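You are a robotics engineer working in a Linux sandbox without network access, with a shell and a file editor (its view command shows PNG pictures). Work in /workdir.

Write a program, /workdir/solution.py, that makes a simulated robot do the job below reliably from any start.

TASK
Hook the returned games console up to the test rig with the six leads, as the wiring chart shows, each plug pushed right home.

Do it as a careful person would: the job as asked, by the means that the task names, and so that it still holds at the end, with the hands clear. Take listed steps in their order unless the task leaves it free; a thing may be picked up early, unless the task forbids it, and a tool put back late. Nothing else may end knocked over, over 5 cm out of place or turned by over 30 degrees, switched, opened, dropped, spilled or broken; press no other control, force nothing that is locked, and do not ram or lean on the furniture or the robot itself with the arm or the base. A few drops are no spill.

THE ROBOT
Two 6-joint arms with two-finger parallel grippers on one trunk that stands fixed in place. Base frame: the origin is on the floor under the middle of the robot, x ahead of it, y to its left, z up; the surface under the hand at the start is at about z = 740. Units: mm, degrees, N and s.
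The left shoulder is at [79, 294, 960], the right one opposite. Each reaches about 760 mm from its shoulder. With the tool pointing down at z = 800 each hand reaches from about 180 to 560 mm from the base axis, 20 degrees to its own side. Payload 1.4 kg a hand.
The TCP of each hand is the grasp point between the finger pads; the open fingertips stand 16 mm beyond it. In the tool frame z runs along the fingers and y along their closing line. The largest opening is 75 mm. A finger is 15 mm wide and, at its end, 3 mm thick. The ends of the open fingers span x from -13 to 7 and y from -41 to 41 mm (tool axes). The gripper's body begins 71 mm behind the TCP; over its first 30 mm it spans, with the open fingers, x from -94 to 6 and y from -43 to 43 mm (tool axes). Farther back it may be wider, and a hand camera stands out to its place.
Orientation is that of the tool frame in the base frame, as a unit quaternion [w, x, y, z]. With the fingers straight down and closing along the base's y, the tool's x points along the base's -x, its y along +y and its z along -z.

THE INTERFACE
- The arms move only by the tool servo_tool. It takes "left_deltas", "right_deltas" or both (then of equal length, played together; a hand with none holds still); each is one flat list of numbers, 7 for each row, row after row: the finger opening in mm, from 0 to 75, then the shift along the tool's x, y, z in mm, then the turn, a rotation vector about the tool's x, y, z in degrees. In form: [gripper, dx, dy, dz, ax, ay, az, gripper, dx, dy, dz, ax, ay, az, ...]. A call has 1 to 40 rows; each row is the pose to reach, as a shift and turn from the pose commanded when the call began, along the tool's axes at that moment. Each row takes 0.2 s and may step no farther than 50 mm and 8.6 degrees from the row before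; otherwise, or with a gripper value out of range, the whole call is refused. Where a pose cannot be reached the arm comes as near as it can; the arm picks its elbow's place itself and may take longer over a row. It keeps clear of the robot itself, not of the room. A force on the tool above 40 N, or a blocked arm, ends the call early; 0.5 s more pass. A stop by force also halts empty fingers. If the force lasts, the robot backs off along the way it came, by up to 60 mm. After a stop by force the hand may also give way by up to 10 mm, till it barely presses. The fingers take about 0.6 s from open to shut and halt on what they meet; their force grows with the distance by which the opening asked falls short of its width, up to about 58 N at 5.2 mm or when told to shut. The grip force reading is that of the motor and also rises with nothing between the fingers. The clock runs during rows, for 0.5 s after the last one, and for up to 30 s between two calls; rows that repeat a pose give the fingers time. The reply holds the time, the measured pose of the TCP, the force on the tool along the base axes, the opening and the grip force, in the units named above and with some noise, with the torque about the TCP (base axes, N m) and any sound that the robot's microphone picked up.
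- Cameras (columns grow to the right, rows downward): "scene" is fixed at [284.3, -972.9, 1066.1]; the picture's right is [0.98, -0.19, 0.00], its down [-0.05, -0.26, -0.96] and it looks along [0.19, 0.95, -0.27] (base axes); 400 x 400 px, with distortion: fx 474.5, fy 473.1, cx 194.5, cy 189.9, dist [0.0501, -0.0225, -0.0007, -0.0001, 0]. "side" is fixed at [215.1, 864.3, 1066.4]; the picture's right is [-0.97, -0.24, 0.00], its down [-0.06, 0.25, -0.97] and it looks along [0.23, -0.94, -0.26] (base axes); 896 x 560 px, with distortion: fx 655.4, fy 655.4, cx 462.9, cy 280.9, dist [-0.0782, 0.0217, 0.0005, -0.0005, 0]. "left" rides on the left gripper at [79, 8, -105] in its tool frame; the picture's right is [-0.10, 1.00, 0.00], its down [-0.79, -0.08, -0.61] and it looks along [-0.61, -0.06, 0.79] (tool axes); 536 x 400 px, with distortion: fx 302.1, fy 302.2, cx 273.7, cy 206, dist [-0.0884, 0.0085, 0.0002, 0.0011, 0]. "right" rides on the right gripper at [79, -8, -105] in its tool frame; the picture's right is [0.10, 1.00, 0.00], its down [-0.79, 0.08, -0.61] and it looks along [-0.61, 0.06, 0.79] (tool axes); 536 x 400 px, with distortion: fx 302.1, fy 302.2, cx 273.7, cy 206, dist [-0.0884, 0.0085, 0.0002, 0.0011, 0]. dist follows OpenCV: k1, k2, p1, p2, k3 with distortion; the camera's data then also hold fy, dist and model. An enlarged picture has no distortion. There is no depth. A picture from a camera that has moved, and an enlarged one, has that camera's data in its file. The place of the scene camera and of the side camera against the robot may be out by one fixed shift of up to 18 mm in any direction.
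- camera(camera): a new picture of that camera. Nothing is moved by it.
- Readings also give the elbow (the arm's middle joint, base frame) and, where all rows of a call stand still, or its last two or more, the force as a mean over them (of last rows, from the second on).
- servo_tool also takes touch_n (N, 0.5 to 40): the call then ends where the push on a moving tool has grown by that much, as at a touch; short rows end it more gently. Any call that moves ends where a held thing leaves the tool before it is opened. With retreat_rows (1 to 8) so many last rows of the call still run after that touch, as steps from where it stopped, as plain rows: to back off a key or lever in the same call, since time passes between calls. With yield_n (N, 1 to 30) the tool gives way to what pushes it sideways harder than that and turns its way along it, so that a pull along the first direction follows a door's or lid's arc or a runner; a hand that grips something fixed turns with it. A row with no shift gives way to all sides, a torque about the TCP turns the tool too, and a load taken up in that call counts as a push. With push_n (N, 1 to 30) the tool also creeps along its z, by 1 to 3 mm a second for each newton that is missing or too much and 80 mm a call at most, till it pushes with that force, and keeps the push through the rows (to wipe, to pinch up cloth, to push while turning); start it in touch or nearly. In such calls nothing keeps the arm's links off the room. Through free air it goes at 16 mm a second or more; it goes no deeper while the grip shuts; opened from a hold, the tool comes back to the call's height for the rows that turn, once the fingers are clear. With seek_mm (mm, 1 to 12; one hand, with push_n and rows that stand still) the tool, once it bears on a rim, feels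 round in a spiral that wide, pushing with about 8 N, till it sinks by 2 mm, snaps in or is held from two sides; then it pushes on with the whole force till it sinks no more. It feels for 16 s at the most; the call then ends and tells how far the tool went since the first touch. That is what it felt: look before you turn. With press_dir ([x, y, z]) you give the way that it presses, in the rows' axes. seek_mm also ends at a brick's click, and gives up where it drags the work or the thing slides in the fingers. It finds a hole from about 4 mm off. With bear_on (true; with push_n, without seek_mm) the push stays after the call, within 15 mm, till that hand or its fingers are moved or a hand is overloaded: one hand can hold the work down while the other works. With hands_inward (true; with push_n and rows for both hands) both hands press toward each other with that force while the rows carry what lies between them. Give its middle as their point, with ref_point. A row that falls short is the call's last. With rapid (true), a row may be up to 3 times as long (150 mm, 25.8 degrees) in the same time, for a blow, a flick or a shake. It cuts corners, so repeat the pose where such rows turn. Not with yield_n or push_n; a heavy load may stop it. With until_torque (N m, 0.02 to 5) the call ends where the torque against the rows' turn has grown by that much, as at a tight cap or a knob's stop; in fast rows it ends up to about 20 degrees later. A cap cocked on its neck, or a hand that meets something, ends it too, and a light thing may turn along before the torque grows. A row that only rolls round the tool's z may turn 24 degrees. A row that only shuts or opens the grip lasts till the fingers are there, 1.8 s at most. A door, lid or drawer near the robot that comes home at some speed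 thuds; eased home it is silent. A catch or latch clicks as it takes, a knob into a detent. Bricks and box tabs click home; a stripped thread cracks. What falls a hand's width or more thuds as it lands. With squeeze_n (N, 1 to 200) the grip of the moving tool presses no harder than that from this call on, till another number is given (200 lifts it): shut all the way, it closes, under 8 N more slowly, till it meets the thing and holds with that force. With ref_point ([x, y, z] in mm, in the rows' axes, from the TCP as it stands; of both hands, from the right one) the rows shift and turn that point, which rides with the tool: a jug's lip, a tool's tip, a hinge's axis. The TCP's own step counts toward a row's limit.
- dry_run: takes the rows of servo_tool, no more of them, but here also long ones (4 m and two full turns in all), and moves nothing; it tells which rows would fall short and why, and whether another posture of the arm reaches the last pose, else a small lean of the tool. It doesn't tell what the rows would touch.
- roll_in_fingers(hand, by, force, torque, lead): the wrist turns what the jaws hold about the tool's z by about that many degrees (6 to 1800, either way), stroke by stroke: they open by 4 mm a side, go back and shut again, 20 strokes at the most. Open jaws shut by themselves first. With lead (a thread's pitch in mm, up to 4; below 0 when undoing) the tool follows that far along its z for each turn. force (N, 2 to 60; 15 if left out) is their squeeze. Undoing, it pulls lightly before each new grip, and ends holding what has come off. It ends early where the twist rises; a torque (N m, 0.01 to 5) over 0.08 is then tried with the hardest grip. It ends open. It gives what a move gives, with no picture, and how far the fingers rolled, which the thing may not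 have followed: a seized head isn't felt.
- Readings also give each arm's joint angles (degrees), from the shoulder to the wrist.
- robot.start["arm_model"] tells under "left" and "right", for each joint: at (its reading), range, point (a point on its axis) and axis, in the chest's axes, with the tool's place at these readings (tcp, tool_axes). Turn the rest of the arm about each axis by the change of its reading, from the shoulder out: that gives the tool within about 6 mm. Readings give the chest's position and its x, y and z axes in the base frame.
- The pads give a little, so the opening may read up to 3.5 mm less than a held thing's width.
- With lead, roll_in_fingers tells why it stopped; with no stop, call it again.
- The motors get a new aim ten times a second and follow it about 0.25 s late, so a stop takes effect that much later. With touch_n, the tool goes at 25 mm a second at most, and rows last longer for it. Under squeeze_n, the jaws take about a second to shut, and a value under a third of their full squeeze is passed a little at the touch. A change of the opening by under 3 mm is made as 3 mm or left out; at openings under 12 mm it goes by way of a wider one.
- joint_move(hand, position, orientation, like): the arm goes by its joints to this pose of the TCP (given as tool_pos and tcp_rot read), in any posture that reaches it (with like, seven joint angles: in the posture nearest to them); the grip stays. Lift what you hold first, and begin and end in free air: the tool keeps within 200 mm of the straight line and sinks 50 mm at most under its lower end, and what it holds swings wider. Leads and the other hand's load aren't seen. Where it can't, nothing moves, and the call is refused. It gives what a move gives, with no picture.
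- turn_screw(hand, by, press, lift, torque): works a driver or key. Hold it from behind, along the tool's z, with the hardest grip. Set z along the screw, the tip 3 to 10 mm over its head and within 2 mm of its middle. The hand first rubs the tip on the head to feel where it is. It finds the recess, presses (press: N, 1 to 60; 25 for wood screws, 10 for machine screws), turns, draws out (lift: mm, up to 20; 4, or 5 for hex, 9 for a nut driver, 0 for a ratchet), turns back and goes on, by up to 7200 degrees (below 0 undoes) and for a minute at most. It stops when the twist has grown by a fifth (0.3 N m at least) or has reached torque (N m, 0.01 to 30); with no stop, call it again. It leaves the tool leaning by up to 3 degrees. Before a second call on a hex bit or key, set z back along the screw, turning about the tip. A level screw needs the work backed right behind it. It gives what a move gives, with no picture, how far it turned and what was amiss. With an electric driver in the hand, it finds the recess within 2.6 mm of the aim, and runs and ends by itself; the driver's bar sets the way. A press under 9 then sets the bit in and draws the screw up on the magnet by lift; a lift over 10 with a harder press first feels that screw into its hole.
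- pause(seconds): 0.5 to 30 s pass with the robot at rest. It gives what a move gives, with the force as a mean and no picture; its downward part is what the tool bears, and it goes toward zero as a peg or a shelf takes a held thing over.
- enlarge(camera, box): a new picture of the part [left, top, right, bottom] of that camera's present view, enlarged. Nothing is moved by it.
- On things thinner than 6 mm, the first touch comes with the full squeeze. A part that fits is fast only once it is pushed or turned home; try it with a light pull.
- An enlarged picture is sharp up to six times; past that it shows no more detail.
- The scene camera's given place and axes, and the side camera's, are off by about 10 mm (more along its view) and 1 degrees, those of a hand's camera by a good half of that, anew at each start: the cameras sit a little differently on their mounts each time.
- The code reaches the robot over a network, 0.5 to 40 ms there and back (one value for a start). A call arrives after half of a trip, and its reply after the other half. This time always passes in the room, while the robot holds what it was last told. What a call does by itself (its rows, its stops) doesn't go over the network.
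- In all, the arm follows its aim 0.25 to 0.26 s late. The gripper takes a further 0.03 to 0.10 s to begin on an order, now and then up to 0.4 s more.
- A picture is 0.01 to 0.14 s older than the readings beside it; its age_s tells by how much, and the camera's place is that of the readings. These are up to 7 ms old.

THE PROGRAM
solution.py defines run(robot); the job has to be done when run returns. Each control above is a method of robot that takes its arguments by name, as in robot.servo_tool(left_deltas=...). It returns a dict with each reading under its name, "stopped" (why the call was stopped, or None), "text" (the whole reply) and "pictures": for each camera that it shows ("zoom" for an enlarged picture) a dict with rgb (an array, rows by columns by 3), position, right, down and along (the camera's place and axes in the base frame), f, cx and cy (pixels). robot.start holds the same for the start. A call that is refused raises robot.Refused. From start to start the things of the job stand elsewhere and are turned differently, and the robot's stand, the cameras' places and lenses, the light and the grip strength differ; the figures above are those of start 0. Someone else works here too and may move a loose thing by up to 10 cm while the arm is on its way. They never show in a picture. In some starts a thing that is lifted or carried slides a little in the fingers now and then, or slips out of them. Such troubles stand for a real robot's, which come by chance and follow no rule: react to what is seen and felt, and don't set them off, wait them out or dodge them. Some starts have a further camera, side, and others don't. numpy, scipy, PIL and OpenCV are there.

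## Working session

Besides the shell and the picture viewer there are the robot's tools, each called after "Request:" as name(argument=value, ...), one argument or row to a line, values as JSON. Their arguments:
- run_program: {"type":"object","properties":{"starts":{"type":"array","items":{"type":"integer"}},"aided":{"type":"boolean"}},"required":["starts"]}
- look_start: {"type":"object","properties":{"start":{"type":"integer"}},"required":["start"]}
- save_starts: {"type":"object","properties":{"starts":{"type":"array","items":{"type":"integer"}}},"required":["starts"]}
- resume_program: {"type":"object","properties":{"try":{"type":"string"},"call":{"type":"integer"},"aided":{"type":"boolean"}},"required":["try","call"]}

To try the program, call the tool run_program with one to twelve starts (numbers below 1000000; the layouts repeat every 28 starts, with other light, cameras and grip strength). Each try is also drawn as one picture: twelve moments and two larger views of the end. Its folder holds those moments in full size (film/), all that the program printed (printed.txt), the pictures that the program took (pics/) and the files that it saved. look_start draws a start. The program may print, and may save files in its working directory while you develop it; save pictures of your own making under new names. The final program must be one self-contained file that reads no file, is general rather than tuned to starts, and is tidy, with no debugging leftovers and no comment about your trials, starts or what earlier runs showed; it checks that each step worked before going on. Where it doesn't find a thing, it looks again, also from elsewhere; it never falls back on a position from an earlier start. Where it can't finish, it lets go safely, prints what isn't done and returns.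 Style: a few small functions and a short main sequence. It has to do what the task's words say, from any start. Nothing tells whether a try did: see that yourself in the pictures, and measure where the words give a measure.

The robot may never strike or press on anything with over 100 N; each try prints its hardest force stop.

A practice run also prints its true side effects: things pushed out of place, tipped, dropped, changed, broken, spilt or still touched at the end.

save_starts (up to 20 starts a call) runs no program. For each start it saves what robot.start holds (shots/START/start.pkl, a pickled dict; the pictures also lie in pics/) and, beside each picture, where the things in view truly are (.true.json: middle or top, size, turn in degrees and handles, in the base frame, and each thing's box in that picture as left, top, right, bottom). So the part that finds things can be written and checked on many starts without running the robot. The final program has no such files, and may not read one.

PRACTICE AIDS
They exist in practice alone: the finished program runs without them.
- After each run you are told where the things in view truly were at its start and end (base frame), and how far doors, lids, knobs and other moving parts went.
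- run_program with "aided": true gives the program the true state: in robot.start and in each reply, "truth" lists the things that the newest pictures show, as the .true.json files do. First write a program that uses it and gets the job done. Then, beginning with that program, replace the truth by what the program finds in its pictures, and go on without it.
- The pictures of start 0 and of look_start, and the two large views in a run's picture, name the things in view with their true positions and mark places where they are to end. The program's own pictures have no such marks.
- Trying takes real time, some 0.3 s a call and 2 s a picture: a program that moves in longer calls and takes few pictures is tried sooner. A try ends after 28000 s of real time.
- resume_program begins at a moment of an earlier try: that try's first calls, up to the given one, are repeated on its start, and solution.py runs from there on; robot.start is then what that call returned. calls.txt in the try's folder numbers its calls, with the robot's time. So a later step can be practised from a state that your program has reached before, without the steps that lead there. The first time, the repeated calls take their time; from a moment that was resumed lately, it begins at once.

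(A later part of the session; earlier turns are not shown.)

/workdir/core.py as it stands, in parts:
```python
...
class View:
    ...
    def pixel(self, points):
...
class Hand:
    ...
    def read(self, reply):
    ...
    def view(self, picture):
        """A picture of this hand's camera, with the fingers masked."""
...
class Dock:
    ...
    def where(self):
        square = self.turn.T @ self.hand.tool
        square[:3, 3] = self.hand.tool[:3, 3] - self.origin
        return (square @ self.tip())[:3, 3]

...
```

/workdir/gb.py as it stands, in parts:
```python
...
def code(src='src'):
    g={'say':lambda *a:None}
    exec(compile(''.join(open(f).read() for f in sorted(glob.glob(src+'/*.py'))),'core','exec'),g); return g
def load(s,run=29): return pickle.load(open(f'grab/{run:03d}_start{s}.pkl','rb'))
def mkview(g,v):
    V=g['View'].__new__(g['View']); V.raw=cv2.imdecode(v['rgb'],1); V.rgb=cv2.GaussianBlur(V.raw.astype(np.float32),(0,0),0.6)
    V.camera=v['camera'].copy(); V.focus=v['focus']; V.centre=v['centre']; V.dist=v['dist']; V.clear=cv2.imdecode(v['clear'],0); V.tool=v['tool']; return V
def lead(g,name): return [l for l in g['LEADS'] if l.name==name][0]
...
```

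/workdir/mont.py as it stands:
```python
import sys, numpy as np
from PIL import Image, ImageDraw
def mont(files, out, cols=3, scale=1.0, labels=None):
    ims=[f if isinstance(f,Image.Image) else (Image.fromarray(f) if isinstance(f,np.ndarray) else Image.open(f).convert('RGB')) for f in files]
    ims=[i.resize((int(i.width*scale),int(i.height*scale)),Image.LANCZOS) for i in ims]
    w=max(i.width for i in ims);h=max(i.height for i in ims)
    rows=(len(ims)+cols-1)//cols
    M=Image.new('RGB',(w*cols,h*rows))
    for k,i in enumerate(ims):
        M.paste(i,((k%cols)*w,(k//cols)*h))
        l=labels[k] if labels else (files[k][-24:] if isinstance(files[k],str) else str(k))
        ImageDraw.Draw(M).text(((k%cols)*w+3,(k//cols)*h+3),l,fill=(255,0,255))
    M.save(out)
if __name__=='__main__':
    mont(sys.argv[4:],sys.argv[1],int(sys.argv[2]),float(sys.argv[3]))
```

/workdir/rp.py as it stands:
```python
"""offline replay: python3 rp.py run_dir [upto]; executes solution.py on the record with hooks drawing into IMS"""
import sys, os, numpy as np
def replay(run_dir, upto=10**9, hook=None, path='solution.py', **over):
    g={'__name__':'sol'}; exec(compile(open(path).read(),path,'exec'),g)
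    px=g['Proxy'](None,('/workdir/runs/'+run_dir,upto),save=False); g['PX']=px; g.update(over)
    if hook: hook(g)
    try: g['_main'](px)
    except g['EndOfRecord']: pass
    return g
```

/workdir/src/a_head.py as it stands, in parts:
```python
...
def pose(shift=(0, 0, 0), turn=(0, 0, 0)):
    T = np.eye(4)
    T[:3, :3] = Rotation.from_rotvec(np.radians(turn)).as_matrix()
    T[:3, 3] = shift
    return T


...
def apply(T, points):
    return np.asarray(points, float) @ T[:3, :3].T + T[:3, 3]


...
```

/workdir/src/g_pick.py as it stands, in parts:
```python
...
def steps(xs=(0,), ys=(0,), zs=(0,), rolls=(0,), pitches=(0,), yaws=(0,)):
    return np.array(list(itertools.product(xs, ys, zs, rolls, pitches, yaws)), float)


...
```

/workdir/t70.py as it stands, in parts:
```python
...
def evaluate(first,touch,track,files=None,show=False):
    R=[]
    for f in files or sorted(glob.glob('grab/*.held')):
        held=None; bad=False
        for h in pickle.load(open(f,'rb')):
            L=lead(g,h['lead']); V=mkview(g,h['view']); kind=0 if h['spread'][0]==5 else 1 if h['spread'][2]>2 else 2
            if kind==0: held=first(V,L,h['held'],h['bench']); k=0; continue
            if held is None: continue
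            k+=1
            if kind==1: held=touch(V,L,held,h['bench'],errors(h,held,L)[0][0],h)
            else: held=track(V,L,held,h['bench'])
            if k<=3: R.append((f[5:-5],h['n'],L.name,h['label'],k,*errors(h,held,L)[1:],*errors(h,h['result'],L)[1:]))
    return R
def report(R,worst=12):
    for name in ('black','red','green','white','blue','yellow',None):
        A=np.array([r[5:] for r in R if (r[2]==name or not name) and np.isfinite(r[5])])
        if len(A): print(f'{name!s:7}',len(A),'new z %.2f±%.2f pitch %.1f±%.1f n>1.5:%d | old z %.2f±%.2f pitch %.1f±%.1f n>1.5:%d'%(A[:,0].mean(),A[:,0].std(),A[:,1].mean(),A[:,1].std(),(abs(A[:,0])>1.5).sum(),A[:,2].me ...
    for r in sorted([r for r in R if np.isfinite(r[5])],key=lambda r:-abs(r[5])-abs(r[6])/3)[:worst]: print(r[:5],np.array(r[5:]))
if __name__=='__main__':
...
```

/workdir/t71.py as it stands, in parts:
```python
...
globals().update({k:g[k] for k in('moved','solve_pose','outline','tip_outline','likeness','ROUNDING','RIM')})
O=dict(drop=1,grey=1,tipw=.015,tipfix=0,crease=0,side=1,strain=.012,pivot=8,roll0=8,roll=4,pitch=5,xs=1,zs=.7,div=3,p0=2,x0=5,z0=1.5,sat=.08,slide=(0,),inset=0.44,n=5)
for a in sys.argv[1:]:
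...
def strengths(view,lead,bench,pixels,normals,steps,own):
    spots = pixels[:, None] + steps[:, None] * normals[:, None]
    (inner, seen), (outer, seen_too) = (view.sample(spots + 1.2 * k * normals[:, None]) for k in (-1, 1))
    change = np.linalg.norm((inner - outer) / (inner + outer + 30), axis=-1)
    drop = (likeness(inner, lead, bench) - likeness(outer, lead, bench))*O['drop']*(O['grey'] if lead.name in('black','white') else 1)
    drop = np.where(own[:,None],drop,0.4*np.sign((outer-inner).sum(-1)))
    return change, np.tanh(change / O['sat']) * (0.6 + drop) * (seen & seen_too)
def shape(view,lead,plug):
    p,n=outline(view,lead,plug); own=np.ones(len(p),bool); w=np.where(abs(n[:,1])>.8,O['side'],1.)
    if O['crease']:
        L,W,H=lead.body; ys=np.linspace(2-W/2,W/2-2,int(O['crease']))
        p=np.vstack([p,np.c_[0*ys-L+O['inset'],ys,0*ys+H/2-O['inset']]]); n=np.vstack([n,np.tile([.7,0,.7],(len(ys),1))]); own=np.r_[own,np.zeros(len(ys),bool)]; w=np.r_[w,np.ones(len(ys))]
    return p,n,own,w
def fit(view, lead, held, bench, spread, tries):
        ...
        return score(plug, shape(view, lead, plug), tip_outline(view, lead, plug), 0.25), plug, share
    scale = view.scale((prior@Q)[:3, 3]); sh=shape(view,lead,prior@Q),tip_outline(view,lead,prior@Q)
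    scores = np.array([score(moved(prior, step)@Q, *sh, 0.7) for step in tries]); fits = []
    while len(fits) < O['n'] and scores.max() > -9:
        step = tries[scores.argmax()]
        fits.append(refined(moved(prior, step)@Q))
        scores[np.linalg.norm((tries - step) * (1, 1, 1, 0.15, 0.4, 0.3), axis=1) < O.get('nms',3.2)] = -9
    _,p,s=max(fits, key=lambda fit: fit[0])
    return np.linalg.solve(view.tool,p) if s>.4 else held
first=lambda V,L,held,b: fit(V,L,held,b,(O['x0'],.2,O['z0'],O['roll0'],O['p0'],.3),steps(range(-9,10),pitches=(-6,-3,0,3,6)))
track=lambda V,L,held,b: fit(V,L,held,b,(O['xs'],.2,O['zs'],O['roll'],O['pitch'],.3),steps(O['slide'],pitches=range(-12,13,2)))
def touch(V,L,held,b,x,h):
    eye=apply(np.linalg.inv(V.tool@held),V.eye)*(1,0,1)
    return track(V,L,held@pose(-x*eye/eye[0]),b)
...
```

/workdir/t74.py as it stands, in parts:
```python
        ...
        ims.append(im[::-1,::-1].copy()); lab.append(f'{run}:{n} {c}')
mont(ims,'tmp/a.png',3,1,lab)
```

```bash
cd /workdir && pkill -f t67.py; cat > x2.sh <<'E'
# run t71 variants two at a time
printf '%s\n' "$@" | xargs -P2 -I{} sh -c 'python3 t71.py {} | sed "s/ | old.*//" > "tmp/x_{}.txt"'
for a in "$@"; do cat "tmp/x_$a.txt"; done
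E
time sh x2.sh "n=5" "tipw=0" "tipw=0 crease=12" "tipw=0 tipfix=.05"; python3 t70.py | head -7 | sed "s/ | old.*//"
```

```text
['n=5']
black   61 new z 0.03±2.17 pitch -0.8±2.8 n>1.5:6
red     56 new z 0.30±0.47 pitch 0.5±0.6 n>1.5:0
green   56 new z -0.00±2.13 pitch -0.1±1.0 n>1.5:2
white   72 new z 0.91±1.09 pitch 1.1±3.0 n>1.5:16
blue    56 new z 0.52±0.71 pitch 1.0±1.1 n>1.5:7
None    301 new z 0.38±1.53 pitch 0.3±2.2 n>1.5:31
['tipw=0']
black   61 new z 0.07±2.37 pitch -0.8±3.0 n>1.5:6
red     56 new z 0.31±0.47 pitch 0.5±0.6 n>1.5:0
green   56 new z 0.02±2.13 pitch -0.0±1.0 n>1.5:2
white   72 new z 0.81±1.04 pitch 0.8±2.8 n>1.5:15
blue    56 new z 0.54±0.77 pitch 1.0±1.1 n>1.5:8
None    301 new z 0.37±1.57 pitch 0.3±2.2 n>1.5:31
['tipw=0', 'crease=12']
black   61 new z -0.36±0.79 pitch -1.9±1.0 n>1.5:4
red     56 new z 0.05±1.03 pitch -1.2±1.7 n>1.5:2
green   56 new z -0.51±1.93 pitch -2.2±2.1 n>1.5:2
white   72 new z 0.75±1.15 pitch -0.3±2.6 n>1.5:18
blue    56 new z 0.34±0.77 pitch -1.0±1.2 n>1.5:6
None    301 new z 0.09±1.29 pitch -1.3±2.0 n>1.5:32
['tipw=0', 'tipfix=.05']
black   61 new z 0.03±2.18 pitch -0.8±2.8 n>1.5:6
red     56 new z 0.30±0.47 pitch 0.5±0.6 n>1.5:0
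green   56 new z -0.00±2.13 pitch -0.1±1.0 n>1.5:2
white   72 new z 0.85±1.03 pitch 0.9±2.6 n>1.5:16
blue    56 new z 0.54±0.77 pitch 1.0±1.1 n>1.5:8
None    301 new z 0.37±1.52 pitch 0.3±2.1 n>1.5:32
black   61 new z -0.52±2.05 pitch -0.2±2.9 n>1.5:9
red     56 new z 0.29±0.53 pitch 0.7±1.0 n>1.5:1
green   56 new z 0.39±0.51 pitch 0.2±0.6 n>1.5:1
white   72 new z 1.33±1.36 pitch 3.7±3.8 n>1.5:26
blue    56 new z 0.42±0.69 pitch 1.1±1.1 n>1.5:7
None    301 new z 0.42±1.36 pitch 1.2±2.8 n>1.5:44
('037_start45', 357, 'white', 'DRIVE', 3) [ 5.1 20.2  5.1 20.2]
real	1m41.484s
user	3m20.159s
sys	0m0.415s
```

```bash
cd /workdir && cat >> t71.py <<'E'
E
cat > t76.py <<'E'
from t71 import *
import t70
log=[]
def spy(f):
    def w(V,L,*a):
        r=f(V,L,*a); log.append((V,L,r,f is first)); return r
    return w
R=evaluate(spy(first),spy(touch),spy(track)); report(R,0)
idx=[]; k=0
for i,e in enumerate(log):
    k=0 if e[3] else k+1
    if 0<k<=3: idx.append((i,k))
assert len(idx)==len(R)
order=sorted([j for j in range(len(R)) if np.isfinite(R[j][5])],key=lambda j:-abs(R[j][5])-abs(R[j][6])/3); ims=[]; lab=[]; done=set()
for j in order:
    i,k=idx[j]
    if i-k in done: continue
    done.add(i-k)
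    for m in (i-k,i-k+1,i-k+2):
        V,L,held,_=log[m]; P=V.tool@held; im=np.ascontiguousarray((255*(V.raw/255)**.7).astype(np.uint8))
        for p in V.pixel(apply(P,shape(V,L,P)[0])): cv2.circle(im,tuple(np.int32(p*16)),22,(255,0,255),-1,cv2.LINE_AA,4)
        c=np.int32(V.pixel(apply(P,(-L.body[0]/2,0,0)))); im=cv2.getRectSubPix(im,(260,330),(float(c[0]),float(c[1])))
        ims.append(im[::-1,::-1].copy()); r=R[j-k+max(1,m-i+k)]; lab.append(f'{r[0][-2:]}:{r[1]} {r[5]:.1f} {r[6]:.1f}' if m>i-k else 'first')
    if len(ims)>=18: break
mont(ims,'tmp/a.png',6,1,lab)
E
python3 t76.py tipw=0 tipfix=.05
```

```text
black   61 new z 0.03±2.18 pitch -0.8±2.8 n>1.5:6 | old z -0.52±2.05 pitch -0.2±2.9 n>1.5:9
red     56 new z 0.30±0.47 pitch 0.5±0.6 n>1.5:0 | old z 0.29±0.53 pitch 0.7±1.0 n>1.5:1
green   56 new z -0.00±2.13 pitch -0.1±1.0 n>1.5:2 | old z 0.39±0.51 pitch 0.2±0.6 n>1.5:1
white   72 new z 0.85±1.03 pitch 0.9±2.6 n>1.5:16 | old z 1.33±1.36 pitch 3.7±3.8 n>1.5:26
blue    56 new z 0.54±0.77 pitch 1.0±1.1 n>1.5:8 | old z 0.42±0.69 pitch 1.1±1.1 n>1.5:7
None    301 new z 0.37±1.52 pitch 0.3±2.1 n>1.5:32 | old z 0.42±1.36 pitch 1.2±2.8 n>1.5:44
```

View /workdir/tmp/a.png

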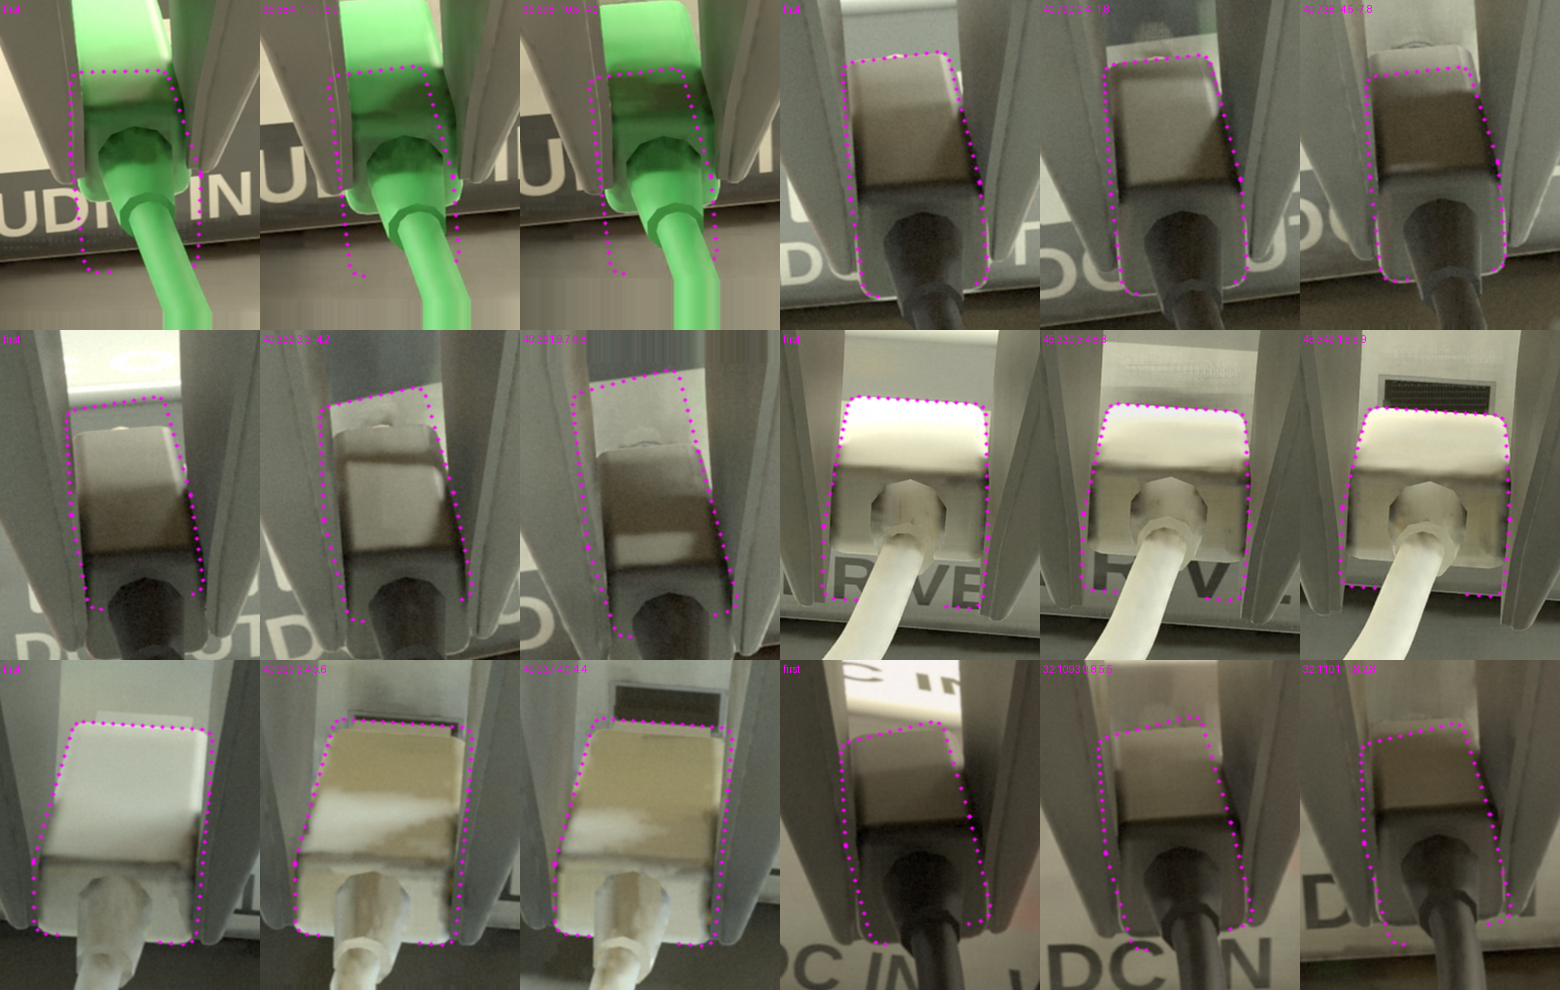

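```bash
cd /workdir && python3 - <<'E'
s=open('t71.py').read()
s=s.replace("inset=0.44,n=5)","cx=1.,cz=.2,n=5,pr=6,xr=9,redo=0,pol=.4,nms=3.2,rear=1,skip=0)")
s=s.replace("0*ys-L+O['inset'],ys,0*ys+H/2-O['inset']","0*ys-L+O['cx'],ys,0*ys+H/2-O['cz']")
s=s.replace("0.4*np.sign","O['pol']*np.sign").replace("w=np.where(abs(n[:,1])>.8,O['side'],1.)","w=np.where(abs(n[:,1])>.8,O['side'],np.where(n[:,2]<-.3,O['rear'],1.))")
s=s.replace("    return np.linalg.solve(view.tool,p) if s>.4 else held\n","    return np.linalg.solve(view.tool,p) if s>.4 else held,s\n")
i=s.index('first=lambda'); j=s.index('def touch')
s=s[:i]+'''wide=lambda V,L,held,b: fit(V,L,held,b,(O['x0'],.2,O['z0'],O['roll0'],O['p0'],.3),steps(range(-O['xr'],O['xr']+1),pitches=range(-O['pr'],O['pr']+1,3)))
first=lambda *a: wide(*a)[0]
def track(V,L,held,b):
    r,s=fit(V,L,held,b,(O['xs'],.2,O['zs'],O['roll'],O['pitch'],.3),steps(O['slide'],pitches=range(-12,13,2)))
    if s<O['redo']:
        r2,s2=wide(V,L,held,b)
        if s2>s+.15: r=r2
    return r
'''+s[j:]
open('t71.py','w').write(s)
s=open('t70.py').read()
s=s.replace("    for r in sorted([r for r in R","    A=np.array([r[5:7] for r in R if np.isfinite(r[5])]); print('LOSS %.3f'%np.mean(np.minimum(abs(A[:,0]-.3),3)**1.5+np.minimum(abs(A[:,1])/2.5,3)**1.5))\n    for r in sorted([r for r in R")
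open('t70.py','w').write(s)
E
B="tipw=0 crease=12 roll0=2.5 roll=1.5 pr=15 xr=13 p0=4"
time sh x2.sh "$B" "$B grey=.3" "$B grey=.3 pitch=3" "$B grey=.3 pitch=3 side=.4 rear=2"
```

```text
['tipw=0', 'crease=12', 'roll0=2.5', 'roll=1.5', 'pr=15', 'xr=13', 'p0=4']
black   61 new z -0.61±1.86 pitch -1.8±3.6 n>1.5:10
red     56 new z 0.37±0.46 pitch -0.3±1.0 n>1.5:0
green   56 new z 0.59±0.98 pitch 0.4±2.5 n>1.5:8
white   72 new z 0.77±0.91 pitch 0.1±1.2 n>1.5:17
blue    56 new z 0.44±0.71 pitch -0.0±0.9 n>1.5:7
None    301 new z 0.32±1.21 pitch -0.3±2.3 n>1.5:42
LOSS 1.170
['tipw=0', 'crease=12', 'roll0=2.5', 'roll=1.5', 'pr=15', 'xr=13', 'p0=4', 'grey=.3']
black   61 new z -0.43±1.68 pitch -1.6±3.1 n>1.5:9
red     56 new z 0.37±0.46 pitch -0.3±1.0 n>1.5:0
green   56 new z 0.59±0.98 pitch 0.4±2.5 n>1.5:8
white   72 new z 0.84±0.90 pitch 0.2±1.2 n>1.5:19
blue    56 new z 0.44±0.71 pitch -0.0±0.9 n>1.5:7
None    301 new z 0.37±1.13 pitch -0.3±2.1 n>1.5:43
LOSS 1.156
['tipw=0', 'crease=12', 'roll0=2.5', 'roll=1.5', 'pr=15', 'xr=13', 'p0=4', 'grey=.3', 'pitch=3']
black   61 new z -0.08±0.89 pitch -1.1±1.8 n>1.5:3
red     56 new z 0.36±0.46 pitch -0.4±0.9 n>1.5:0
green   56 new z 0.42±0.96 pitch 0.0±2.2 n>1.5:6
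white   72 new z 0.83±0.90 pitch 0.2±1.2 n>1.5:19
blue    56 new z 0.44±0.70 pitch -0.0±0.9 n>1.5:7
None    301 new z 0.41±0.87 pitch -0.3±1.6 n>1.5:35
LOSS 0.969
['tipw=0', 'crease=12', 'roll0=2.5', 'roll=1.5', 'pr=15', 'xr=13', 'p0=4', 'grey=.3', 'pitch=3', 'side=.4', 'rear=2']
black   61 new z -0.21±0.83 pitch -0.9±1.4 n>1.5:3
red     56 new z 0.51±0.47 pitch -0.3±0.7 n>1.5:0
green   56 new z 0.08±2.06 pitch -0.6±3.1 n>1.5:7
white   72 new z 0.90±0.87 pitch 0.2±1.3 n>1.5:19
blue    56 new z 0.62±0.70 pitch 0.0±1.0 n>1.5:8
None    301 new z 0.40±1.19 pitch -0.3±1.7 n>1.5:37
LOSS 0.966
real	2m22.557s
user	4m35.219s
sys	0m0.393s
```

```bash
cd /workdir && B="tipw=0 crease=12 roll0=2.5 roll=1.5 pr=15 xr=13 p0=4 grey=.3 pitch=3"; (W=40 python3 t71.py $B | grep 037_ | sed 's/037_start//' > tmp/o1 & python3 t76.py $B >/dev/null; wait); cat tmp/o1
```

```text
('55', 164, 'green', 'AUDIO IN', 2) [3.7 7.5 1.7 0.8]
('32', 1106, 'black', 'DC IN', 3) [-4.3 -2.6  0.8  8.5]
('65', 384, 'green', 'AUDIO IN', 1) [-3.2 -4.9 -0.  -0.2]
('55', 149, 'green', 'AUDIO IN', 1) [ 2.6  6.3  0.7 -0.7]
('40', 352, 'black', 'DC OUT', 1) [ 2.9 -5.5 -3.7  0.3]
('33', 163, 'green', 'AUDIO IN', 2) [ 2.4  6.9 -0.1 -0.6]
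('33', 155, 'green', 'AUDIO IN', 1) [ 2.2  5.9 -0.2 -1.5]
('40', 369, 'black', 'DC OUT', 3) [  0.5 -10.    2.    5.7]
('40', 927, 'white', 'USB 1', 1) [2.9 1.9 3.4 3.8]
('65', 978, 'white', 'DRIVE', 1) [2.3 3.6 1.4 0.6]
('40', 361, 'black', 'DC OUT', 2) [ 0.7 -8.3 -4.8  1.1]
('54', 188, 'green', 'AUDIO IN', 1) [1.6 4.7 0.2 0.1]
('40', 946, 'white', 'USB 1', 3) [2.2 2.5 2.6 4.5]
('54', 194, 'green', 'AUDIO IN', 2) [ 1.2  4.9 -0.   0.5]
('46', 944, 'white', 'USB 1', 2) [1.6 3.7 0.4 4.1]
('32', 593, 'white', 'DRIVE', 2) [2.2 1.9 1.7 1.8]
('65', 931, 'white', 'USB 1', 2) [2.1 2.1 2.2 3.6]
('32', 1101, 'black', 'DC IN', 2) [-2.6  0.3 -1.1  7.2]
('40', 811, 'white', 'DRIVE', 2) [ 2.3 -1.   2.2 -0.4]
('40', 1041, 'white', 'DRIVE', 2) [ 2.3 -0.9  3.7  6.3]
('32', 442, 'white', 'DRIVE', 2) [ 2.3 -1.1  3.1  5.8]
('54', 974, 'blue', 'USB 2', 2) [1.6 2.4 1.8 4.5]
('40', 820, 'white', 'DRIVE', 3) [ 2.3 -0.4  3.4  5.8]
('65', 988, 'white', 'DRIVE', 2) [1.2 3.6 0.4 0.3]
('54', 339, 'red', 'VIDEO', 2) [1.1 3.7 0.9 0.6]
('40', 1220, 'blue', 'STICK', 3) [ 2.1 -0.5  1.9  0.7]
('65', 993, 'white', 'DRIVE', 3) [ 1.1  3.1  0.4 -0.1]
('40', 1031, 'white', 'DRIVE', 1) [ 2.  -0.4  2.9  4.3]
('65', 699, 'blue', 'STICK', 1) [ 1.9 -0.5  1.9 -0. ]
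('65', 649, 'blue', 'USB 2', 2) [1.6 1.6 1.6 2.8]
('40', 794, 'white', 'DRIVE', 1) [ 2.  -0.2  1.9  0.7]
('55', 579, 'white', 'DRIVE', 2) [ 1.6 -0.7  4.1 12.3]
('45', 330, 'white', 'DRIVE', 1) [ 1.8  0.2  5.2 16.4]
('32', 451, 'white', 'DRIVE', 3) [ 1.5 -1.   3.2  7.4]
('54', 481, 'black', 'DC OUT', 3) [-1.1 -2.  -1.1 -1.6]
('40', 1144, 'blue', 'USB 2', 1) [1.6 0.4 1.6 1.3]
('65', 920, 'white', 'USB 1', 1) [1.4 1.2 1.3 1.5]
('40', 1215, 'blue', 'STICK', 2) [1.7 0.1 1.5 0.6]
('40', 937, 'white', 'USB 1', 2) [ 1.7 -0.1  3.8  4.5]
('65', 654, 'blue', 'USB 2', 3) [1.4 1.1 1.2 2.5]
```

View /workdir/tmp/a.png

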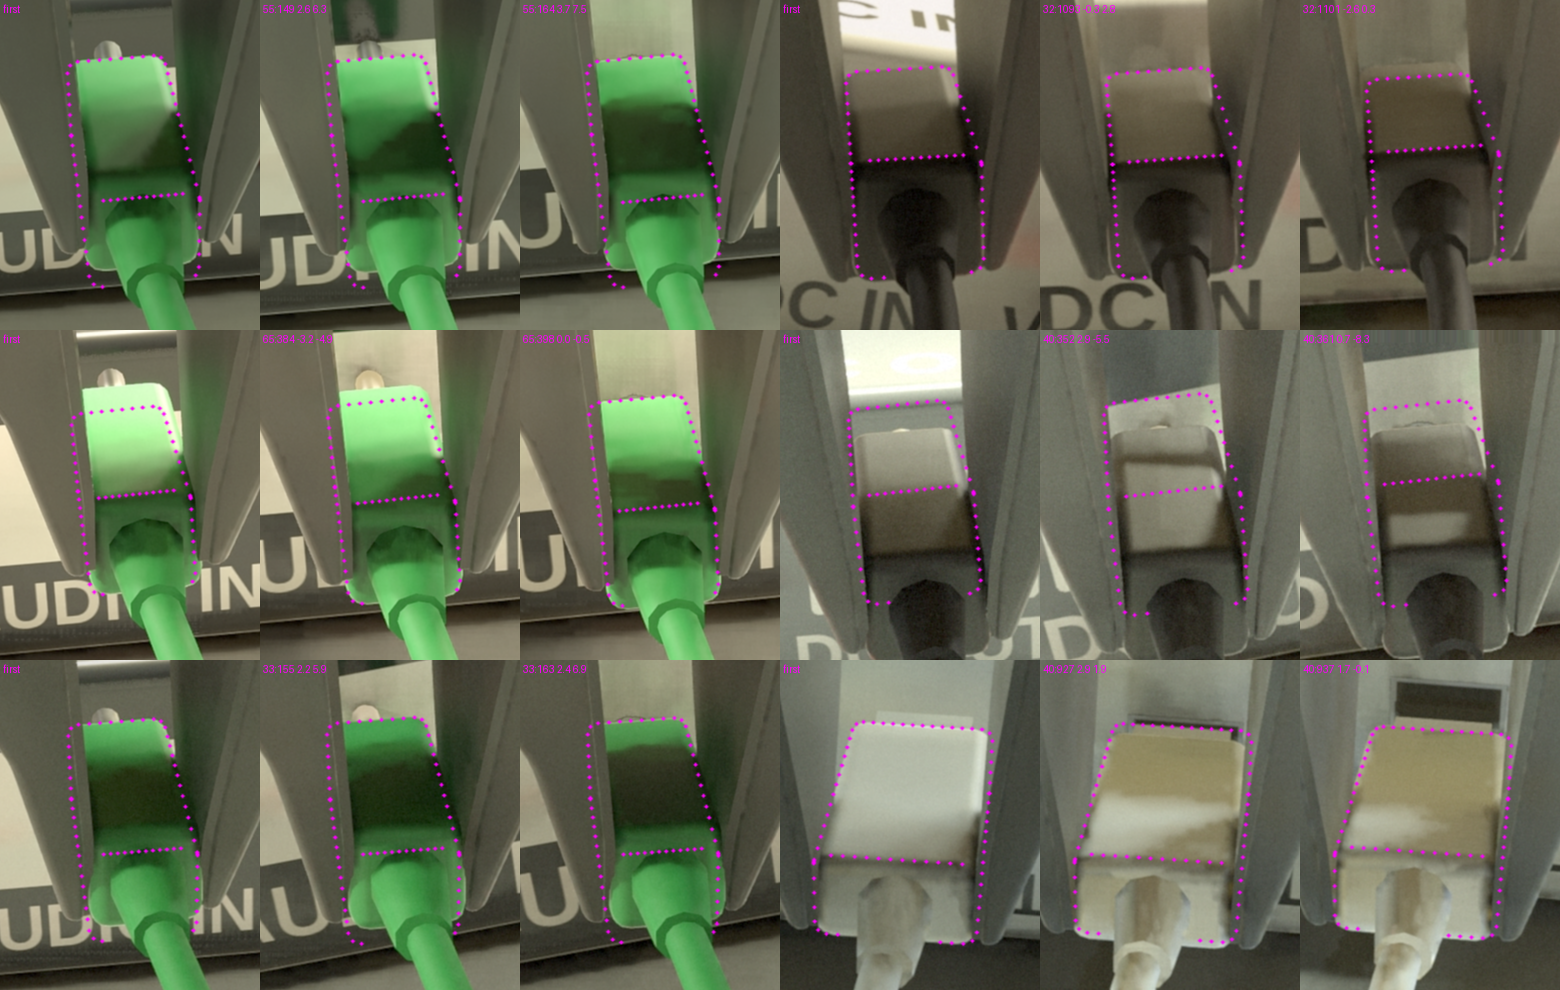

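```bash
cd /workdir && cat > t77.py <<'E'
from gb import *
g=code(); pose=g['pose']; apply=g['apply']; ims=[]; lab=[]
for a in sys.argv[1:]:
  run,ns=a.split(':')
  for h in pickle.load(open(f'grab/037_start{run}.held','rb')):
    if h['n'] in eval(ns+','):
        V=mkview(g,h['view']); L=lead(g,h['lead']); P=V.tool@h['result']; F=pose(V.tool[:3,3])@h['turn']@pose(h['origin']-V.tool[:3,3])
        im=np.ascontiguousarray((255*(V.raw/255)**.7).astype(np.uint8)); w,hh=L.hole[0]/2,L.hole[-1]/2
        for T,pts,c in((F,[(0,w,hh),(0,-w,hh),(0,-w,-hh),(0,w,-hh)],(0,255,0)),(F,[(0,19.1,12.4),(0,-19.1,12.4),(0,-19.1,-12.4),(0,19.1,-12.4)],(0,255,0)),(P,[(L.tip,w-.8,hh-.8),(L.tip,.8-w,hh-.8)],(255,0,255))):
            cv2.polylines(im,[np.int32(V.pixel(apply(T,pts))*16)],True,c,1,cv2.LINE_AA,4)
        c=V.pixel(apply(P,(0,0,3))); im=cv2.resize(cv2.getRectSubPix(im,(200,170),(float(c[0]),float(c[1]))),None,fx=2,fy=2)
        ims.append(im[::-1,::-1].copy()); lab.append(f"{run}:{h['n']}"); print(h['n'],apply(np.linalg.inv(F),V.eye),apply(np.linalg.inv(F)@P,(L.tip,0,0)),h['truth'])
mont(ims,'tmp/a.png',4,1,lab)
E
python3 t77.py 40:927,937,811,1215 65:649,699,931,978
```

```text
811 [-161.    -8.5   67.4] [-2.  -0.6 -2.2] [(array([ 510., -256.,  771.]), 1.0, 89)]
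927 [-151.9  -11.2   84.2] [0.4 0.  2.7] [(array([501., -68., 776.]), 1.0, 86)]
937 [-152.4   -9.7   81.4] [-0.4  0.1 -1.1] [(array([500., -68., 772.]), 0.0, 85)]
1215 [-155.4   -6.2   68.7] [ 2.  -0.1  0.6] [(array([ 512., -355.,  774.]), 0.0, 90)]
649 [-151.6  -11.4   71.2] [3.2 0.1 0.7] [(array([ 514., -112.,  774.]), 0.0, 89)]
699 [-149.2   -8.9   77.6] [-0.   0.5  1.1] [(array([ 511., -354.,  775.]), -1.0, 87)]
931 [-156.4  -12.6   66.5] [ 1.7 -0.1  1.6] [(array([515., -66., 774.]), 1.0, 90)]
978 [-136.3  -10.1   94.2] [-0.4  1.3  9.8] [(array([ 509., -254.,  784.]), 0.0, 87)]
```

View /workdir/tmp/a.png

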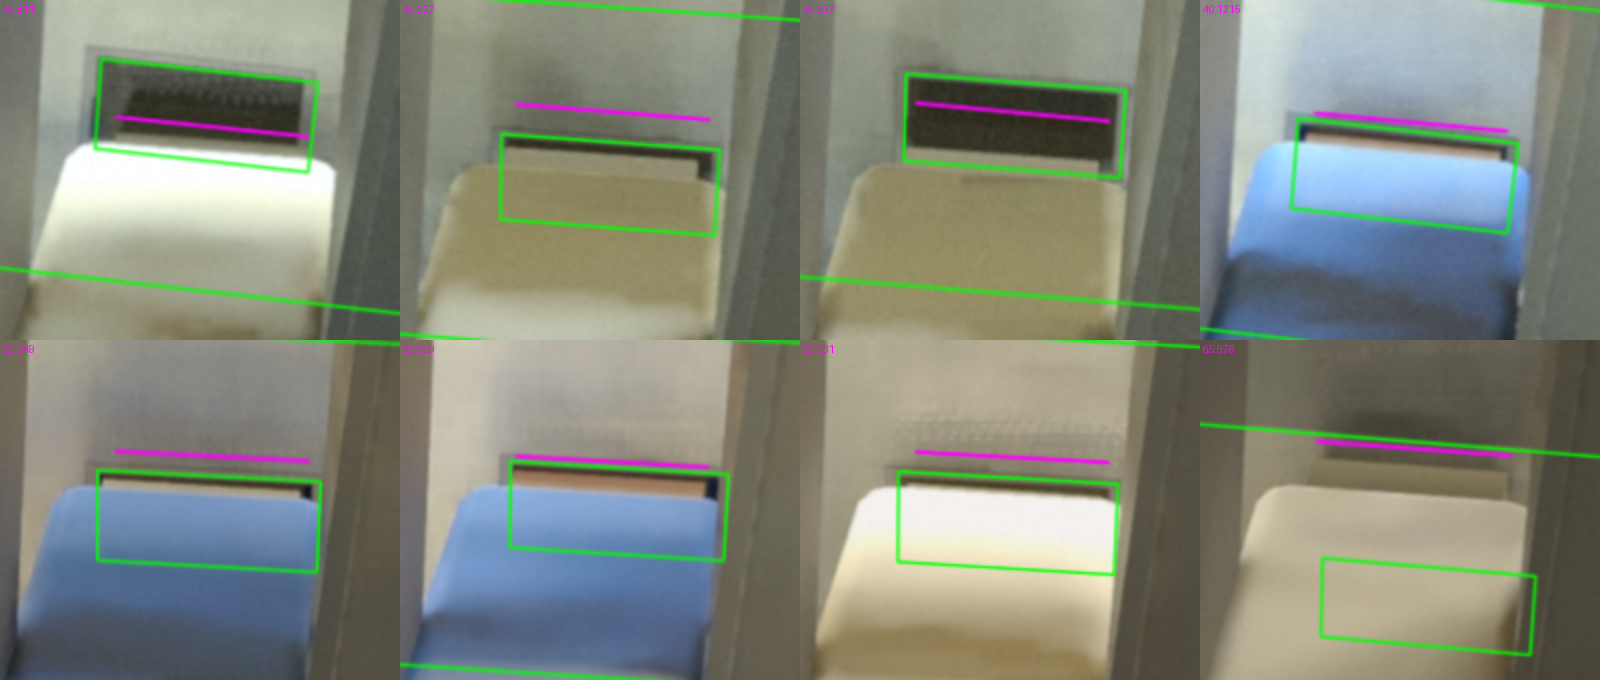

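```bash
cd /workdir && sed -i "s/    if O\['crease'\]:/    if O['crease'] and lead.name in('black','white'):/" t71.py; sed -i 's/sed "s\/ | old.\*\/\/"/sed "s\/ | old.*\/\/; s\/new \/\/; s\/pitch \/\/" | tr "\\n" " " | tr -s " "/; s/do cat "tmp\/x_$a.txt"; done/do cat "tmp\/x_$a.txt" | sed "s\/.*\\] \/\/"; echo " <- ${a#$B}"; done/' x2.sh; export B="crease=12 roll0=2.5 roll=1.5 pr=15 xr=13 p0=4 pitch=3"
time sh x2.sh "$B" "$B grey=.3" "$B tipw=0" "$B tipw=0 grey=.3" "$B grey=.3 p0=2.5 x0=3" "$B grey=.3 rear=2" "$B grey=.3 side=.5" "$B grey=.3 xs=.6 zs=.4"
```

```text
black 61 z 0.07±1.66 -0.9±3.0 n>1.5:9 red 56 z 0.26±0.48 0.6±0.6 n>1.5:0 green 56 z 0.11±1.73 -0.0±1.0 n>1.5:3 white 72 z 0.80±0.89 0.1±1.2 n>1.5:17 blue 56 z 0.53±0.75 1.0±1.1 n>1.5:8 None 301 z 0.37±1.24 0.1±1.7 n>1.5:37 LOSS 1.031  <- 
black 61 z 0.03±1.14 -1.0±2.0 n>1.5:5 red 56 z 0.26±0.48 0.6±0.6 n>1.5:0 green 56 z 0.11±1.73 -0.0±1.0 n>1.5:3 white 72 z 0.80±0.92 0.1±1.0 n>1.5:18 blue 56 z 0.53±0.75 1.0±1.1 n>1.5:8 None 301 z 0.37±1.12 0.1±1.4 n>1.5:34 LOSS 0.927  <-  grey=.3
black 61 z -0.21±0.97 -1.3±2.5 n>1.5:6 red 56 z 0.26±0.48 0.6±0.6 n>1.5:0 green 56 z -0.23±3.46 -0.2±2.2 n>1.5:3 white 72 z 0.77±0.91 0.1±1.2 n>1.5:16 blue 56 z 0.30±1.11 0.1±4.0 n>1.5:10 None 301 z 0.20±1.74 -0.2±2.4 n>1.5:35 LOSS 1.043  <-  tipw=0
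black 61 z -0.08±0.89 -1.1±1.8 n>1.5:3 red 56 z 0.26±0.48 0.6±0.6 n>1.5:0 green 56 z -0.23±3.46 -0.2±2.2 n>1.5:3 white 72 z 0.83±0.90 0.2±1.2 n>1.5:19 blue 56 z 0.30±1.11 0.1±4.0 n>1.5:10 None 301 z 0.25±1.73 -0.1±2.3 n>1.5:35 LOSS 1.002  <-  tipw=0 grey=.3
black 61 z -0.15±0.79 -1.2±2.6 n>1.5:4 red 56 z 0.29±0.47 0.5±0.6 n>1.5:0 green 56 z 0.08±1.75 -0.1±1.1 n>1.5:3 white 72 z 0.92±1.04 0.6±2.3 n>1.5:20 blue 56 z 0.51±0.70 1.0±1.1 n>1.5:7 None 301 z 0.35±1.11 0.2±1.9 n>1.5:34 LOSS 1.006  <-  grey=.3 p0=2.5 x0=3
black 61 z 0.05±1.27 -0.5±1.4 n>1.5:5 red 56 z 0.27±0.48 0.6±0.6 n>1.5:0 green 56 z 0.02±2.29 -0.1±2.2 n>1.5:4 white 72 z 0.84±0.89 0.1±0.9 n>1.5:17 blue 56 z 0.53±0.75 1.1±1.1 n>1.5:8 None 301 z 0.36±1.32 0.2±1.4 n>1.5:34 LOSS 0.932  <-  grey=.3 rear=2
black 61 z 0.05±1.30 -0.5±1.5 n>1.5:6 red 56 z 0.34±0.47 0.4±0.6 n>1.5:0 green 56 z 0.44±0.50 0.2±0.5 n>1.5:1 white 72 z 0.84±0.89 0.2±1.1 n>1.5:17 blue 56 z 0.54±0.69 0.9±1.1 n>1.5:7 None 301 z 0.46±0.88 0.2±1.1 n>1.5:31 LOSS 0.850  <-  grey=.3 side=.5
black 61 z 0.09±1.14 -1.0±2.0 n>1.5:5 red 56 z 0.35±0.46 0.5±0.6 n>1.5:0 green 56 z 0.11±1.74 -0.0±1.0 n>1.5:3 white 72 z 0.75±0.94 0.1±1.0 n>1.5:16 blue 56 z 0.57±0.74 1.0±1.1 n>1.5:8 None 301 z 0.39±1.12 0.1±1.4 n>1.5:32 LOSS 0.917  <-  grey=.3 xs=.6 zs=.4
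real	4m46.483s
user	9m23.202s
sys	0m0.667s
```

```bash
cd /workdir && sed -i 's/if k<=3: R/if k<=6: R/' t70.py; sed -i 's/0<k<=3/0<k<=6/' t76.py; sed -i 's/abs(A\[:,0\]-.3),3)/abs(A[:,0]-np.array([{"white":.8,"black":0}.get(r[2],.4) for r in R if np.isfinite(r[5])])),3)/' t70.py; export B="crease=12 roll0=2.5 roll=1.5 pr=15 xr=13 p0=4 pitch=3 grey=.3 side=.5"
time sh x2.sh "$B" "$B side=.3" "$B grey=0" "$B xs=.6 zs=.4" "$B x0=3" "$B cx=1.4" "$B redo=.6" "$B slide=-2,0,2" "$B pivot=11" "$B div=2" "$B skip=1" "$B nms=1.5" | sed -E 's/red 5[0-9][^g]*//; s/n>1.5//g'
```

```text
black 71 z 0.14±1.25 -0.4±1.6 :7 red 62 z 0.36±0.46 0.4±0.5 :0 green 56 z 0.44±0.50 0.2±0.5 :1 white 98 z 1.07±1.06 0.2±1.2 :31 blue 59 z 0.56±0.69 0.9±1.1 :7 None 346 z 0.56±0.96 0.2±1.2 :46 LOSS 0.838  <- 
black 71 z -0.29±1.08 -0.9±0.9 :5 red 62 z 0.37±0.45 0.4±0.6 :0 green 56 z 0.44±0.50 0.2±0.5 :1 white 98 z 1.07±1.04 0.2±1.2 :31 blue 59 z 0.59±0.68 0.9±1.1 :7 None 346 z 0.48±0.96 0.1±1.1 :44 LOSS 0.786  <-  side=.3
black 71 z 0.73±2.51 0.3±3.3 :10 red 62 z 0.36±0.46 0.4±0.5 :0 green 56 z 0.44±0.50 0.2±0.5 :1 white 98 z 2.06±2.57 1.5±3.0 :44 blue 59 z 0.56±0.69 0.9±1.1 :7 None 346 z 0.97±1.96 0.7±2.3 :62 LOSS 1.273  <-  grey=0
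black 71 z 0.35±1.72 -0.2±2.2 :8 red 62 z 0.39±0.45 0.4±0.6 :0 green 56 z 0.44±0.49 0.2±0.5 :1 white 98 z 0.98±1.06 0.1±1.1 :28 blue 59 z 0.58±0.68 0.9±1.1 :7 None 346 z 0.59±1.07 0.2±1.3 :44 LOSS 0.871  <-  xs=.6 zs=.4
black 71 z -0.09±1.44 -0.7±1.4 :9 red 62 z 0.36±0.46 0.4±0.5 :0 green 56 z 0.44±0.50 0.2±0.5 :1 white 98 z 1.05±1.01 0.1±1.1 :30 blue 59 z 0.56±0.70 1.0±1.1 :7 None 346 z 0.51±1.02 0.2±1.2 :47 LOSS 0.857  <-  x0=3
black 71 z 0.22±1.11 0.1±1.5 :6 red 62 z 0.36±0.46 0.4±0.5 :0 green 56 z 0.44±0.50 0.2±0.5 :1 white 98 z 1.02±1.02 0.4±1.0 :30 blue 59 z 0.56±0.69 0.9±1.1 :7 None 346 z 0.56±0.90 0.4±1.1 :44 LOSS 0.780  <-  cx=1.4
black 71 z 0.14±1.25 -0.4±1.6 :7 red 62 z 0.36±0.46 0.4±0.5 :0 green 56 z 0.44±0.50 0.2±0.5 :1 white 98 z 1.07±1.06 0.2±1.2 :31 blue 59 z 0.56±0.69 0.9±1.1 :7 None 346 z 0.56±0.96 0.2±1.2 :46 LOSS 0.838  <-  redo=.6
black 71 z 0.13±1.25 -0.4±1.6 :7 red 62 z 0.36±0.46 0.4±0.5 :0 green 56 z 0.44±0.50 0.2±0.5 :1 white 98 z 1.09±1.10 0.2±1.2 :31 blue 59 z 0.56±0.69 0.9±1.1 :7 None 346 z 0.57±0.97 0.2±1.2 :46 LOSS 0.856  <-  slide=-2,0,2
black 71 z -0.41±1.25 -1.1±1.1 :9 red 62 z 0.34±0.46 0.4±0.6 :0 green 56 z 0.44±0.49 0.2±0.5 :1 white 98 z 1.05±1.02 0.0±1.1 :29 blue 59 z 0.56±0.69 1.0±1.1 :7 None 346 z 0.44±1.01 0.1±1.2 :46 LOSS 0.842  <-  pivot=11
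black 71 z 0.09±1.05 -0.3±2.0 :6 red 62 z 0.10±0.55 0.9±0.7 :0 green 56 z 0.02±2.60 0.1±1.9 :3 white 98 z 1.11±1.09 0.1±1.1 :34 blue 59 z 0.41±0.76 1.3±1.1 :6 None 346 z 0.42±1.42 0.4±1.5 :49 LOSS 0.976  <-  div=2
black 71 z 0.58±2.09 0.2±2.7 :8 red 62 z 0.36±0.46 0.4±0.6 :0 green 56 z 0.44±0.49 0.2±0.5 :1 white 98 z 1.01±1.00 -0.0±1.0 :28 blue 59 z 0.57±0.69 0.9±1.0 :7 None 346 z 0.64±1.18 0.3±1.5 :44 LOSS 0.876  <-  skip=1
black 71 z 0.18±1.09 -0.4±1.6 :5 red 62 z 0.34±0.45 0.4±0.6 :0 green 56 z 0.43±0.50 0.2±0.5 :1 white 98 z 1.08±1.07 0.1±1.1 :30 blue 59 z 0.57±0.69 0.9±1.1 :7 None 346 z 0.57±0.92 0.2±1.2 :43 LOSS 0.814  <-  nms=1.5
real	7m59.249s
user	15m6.723s
sys	0m1.170s
```

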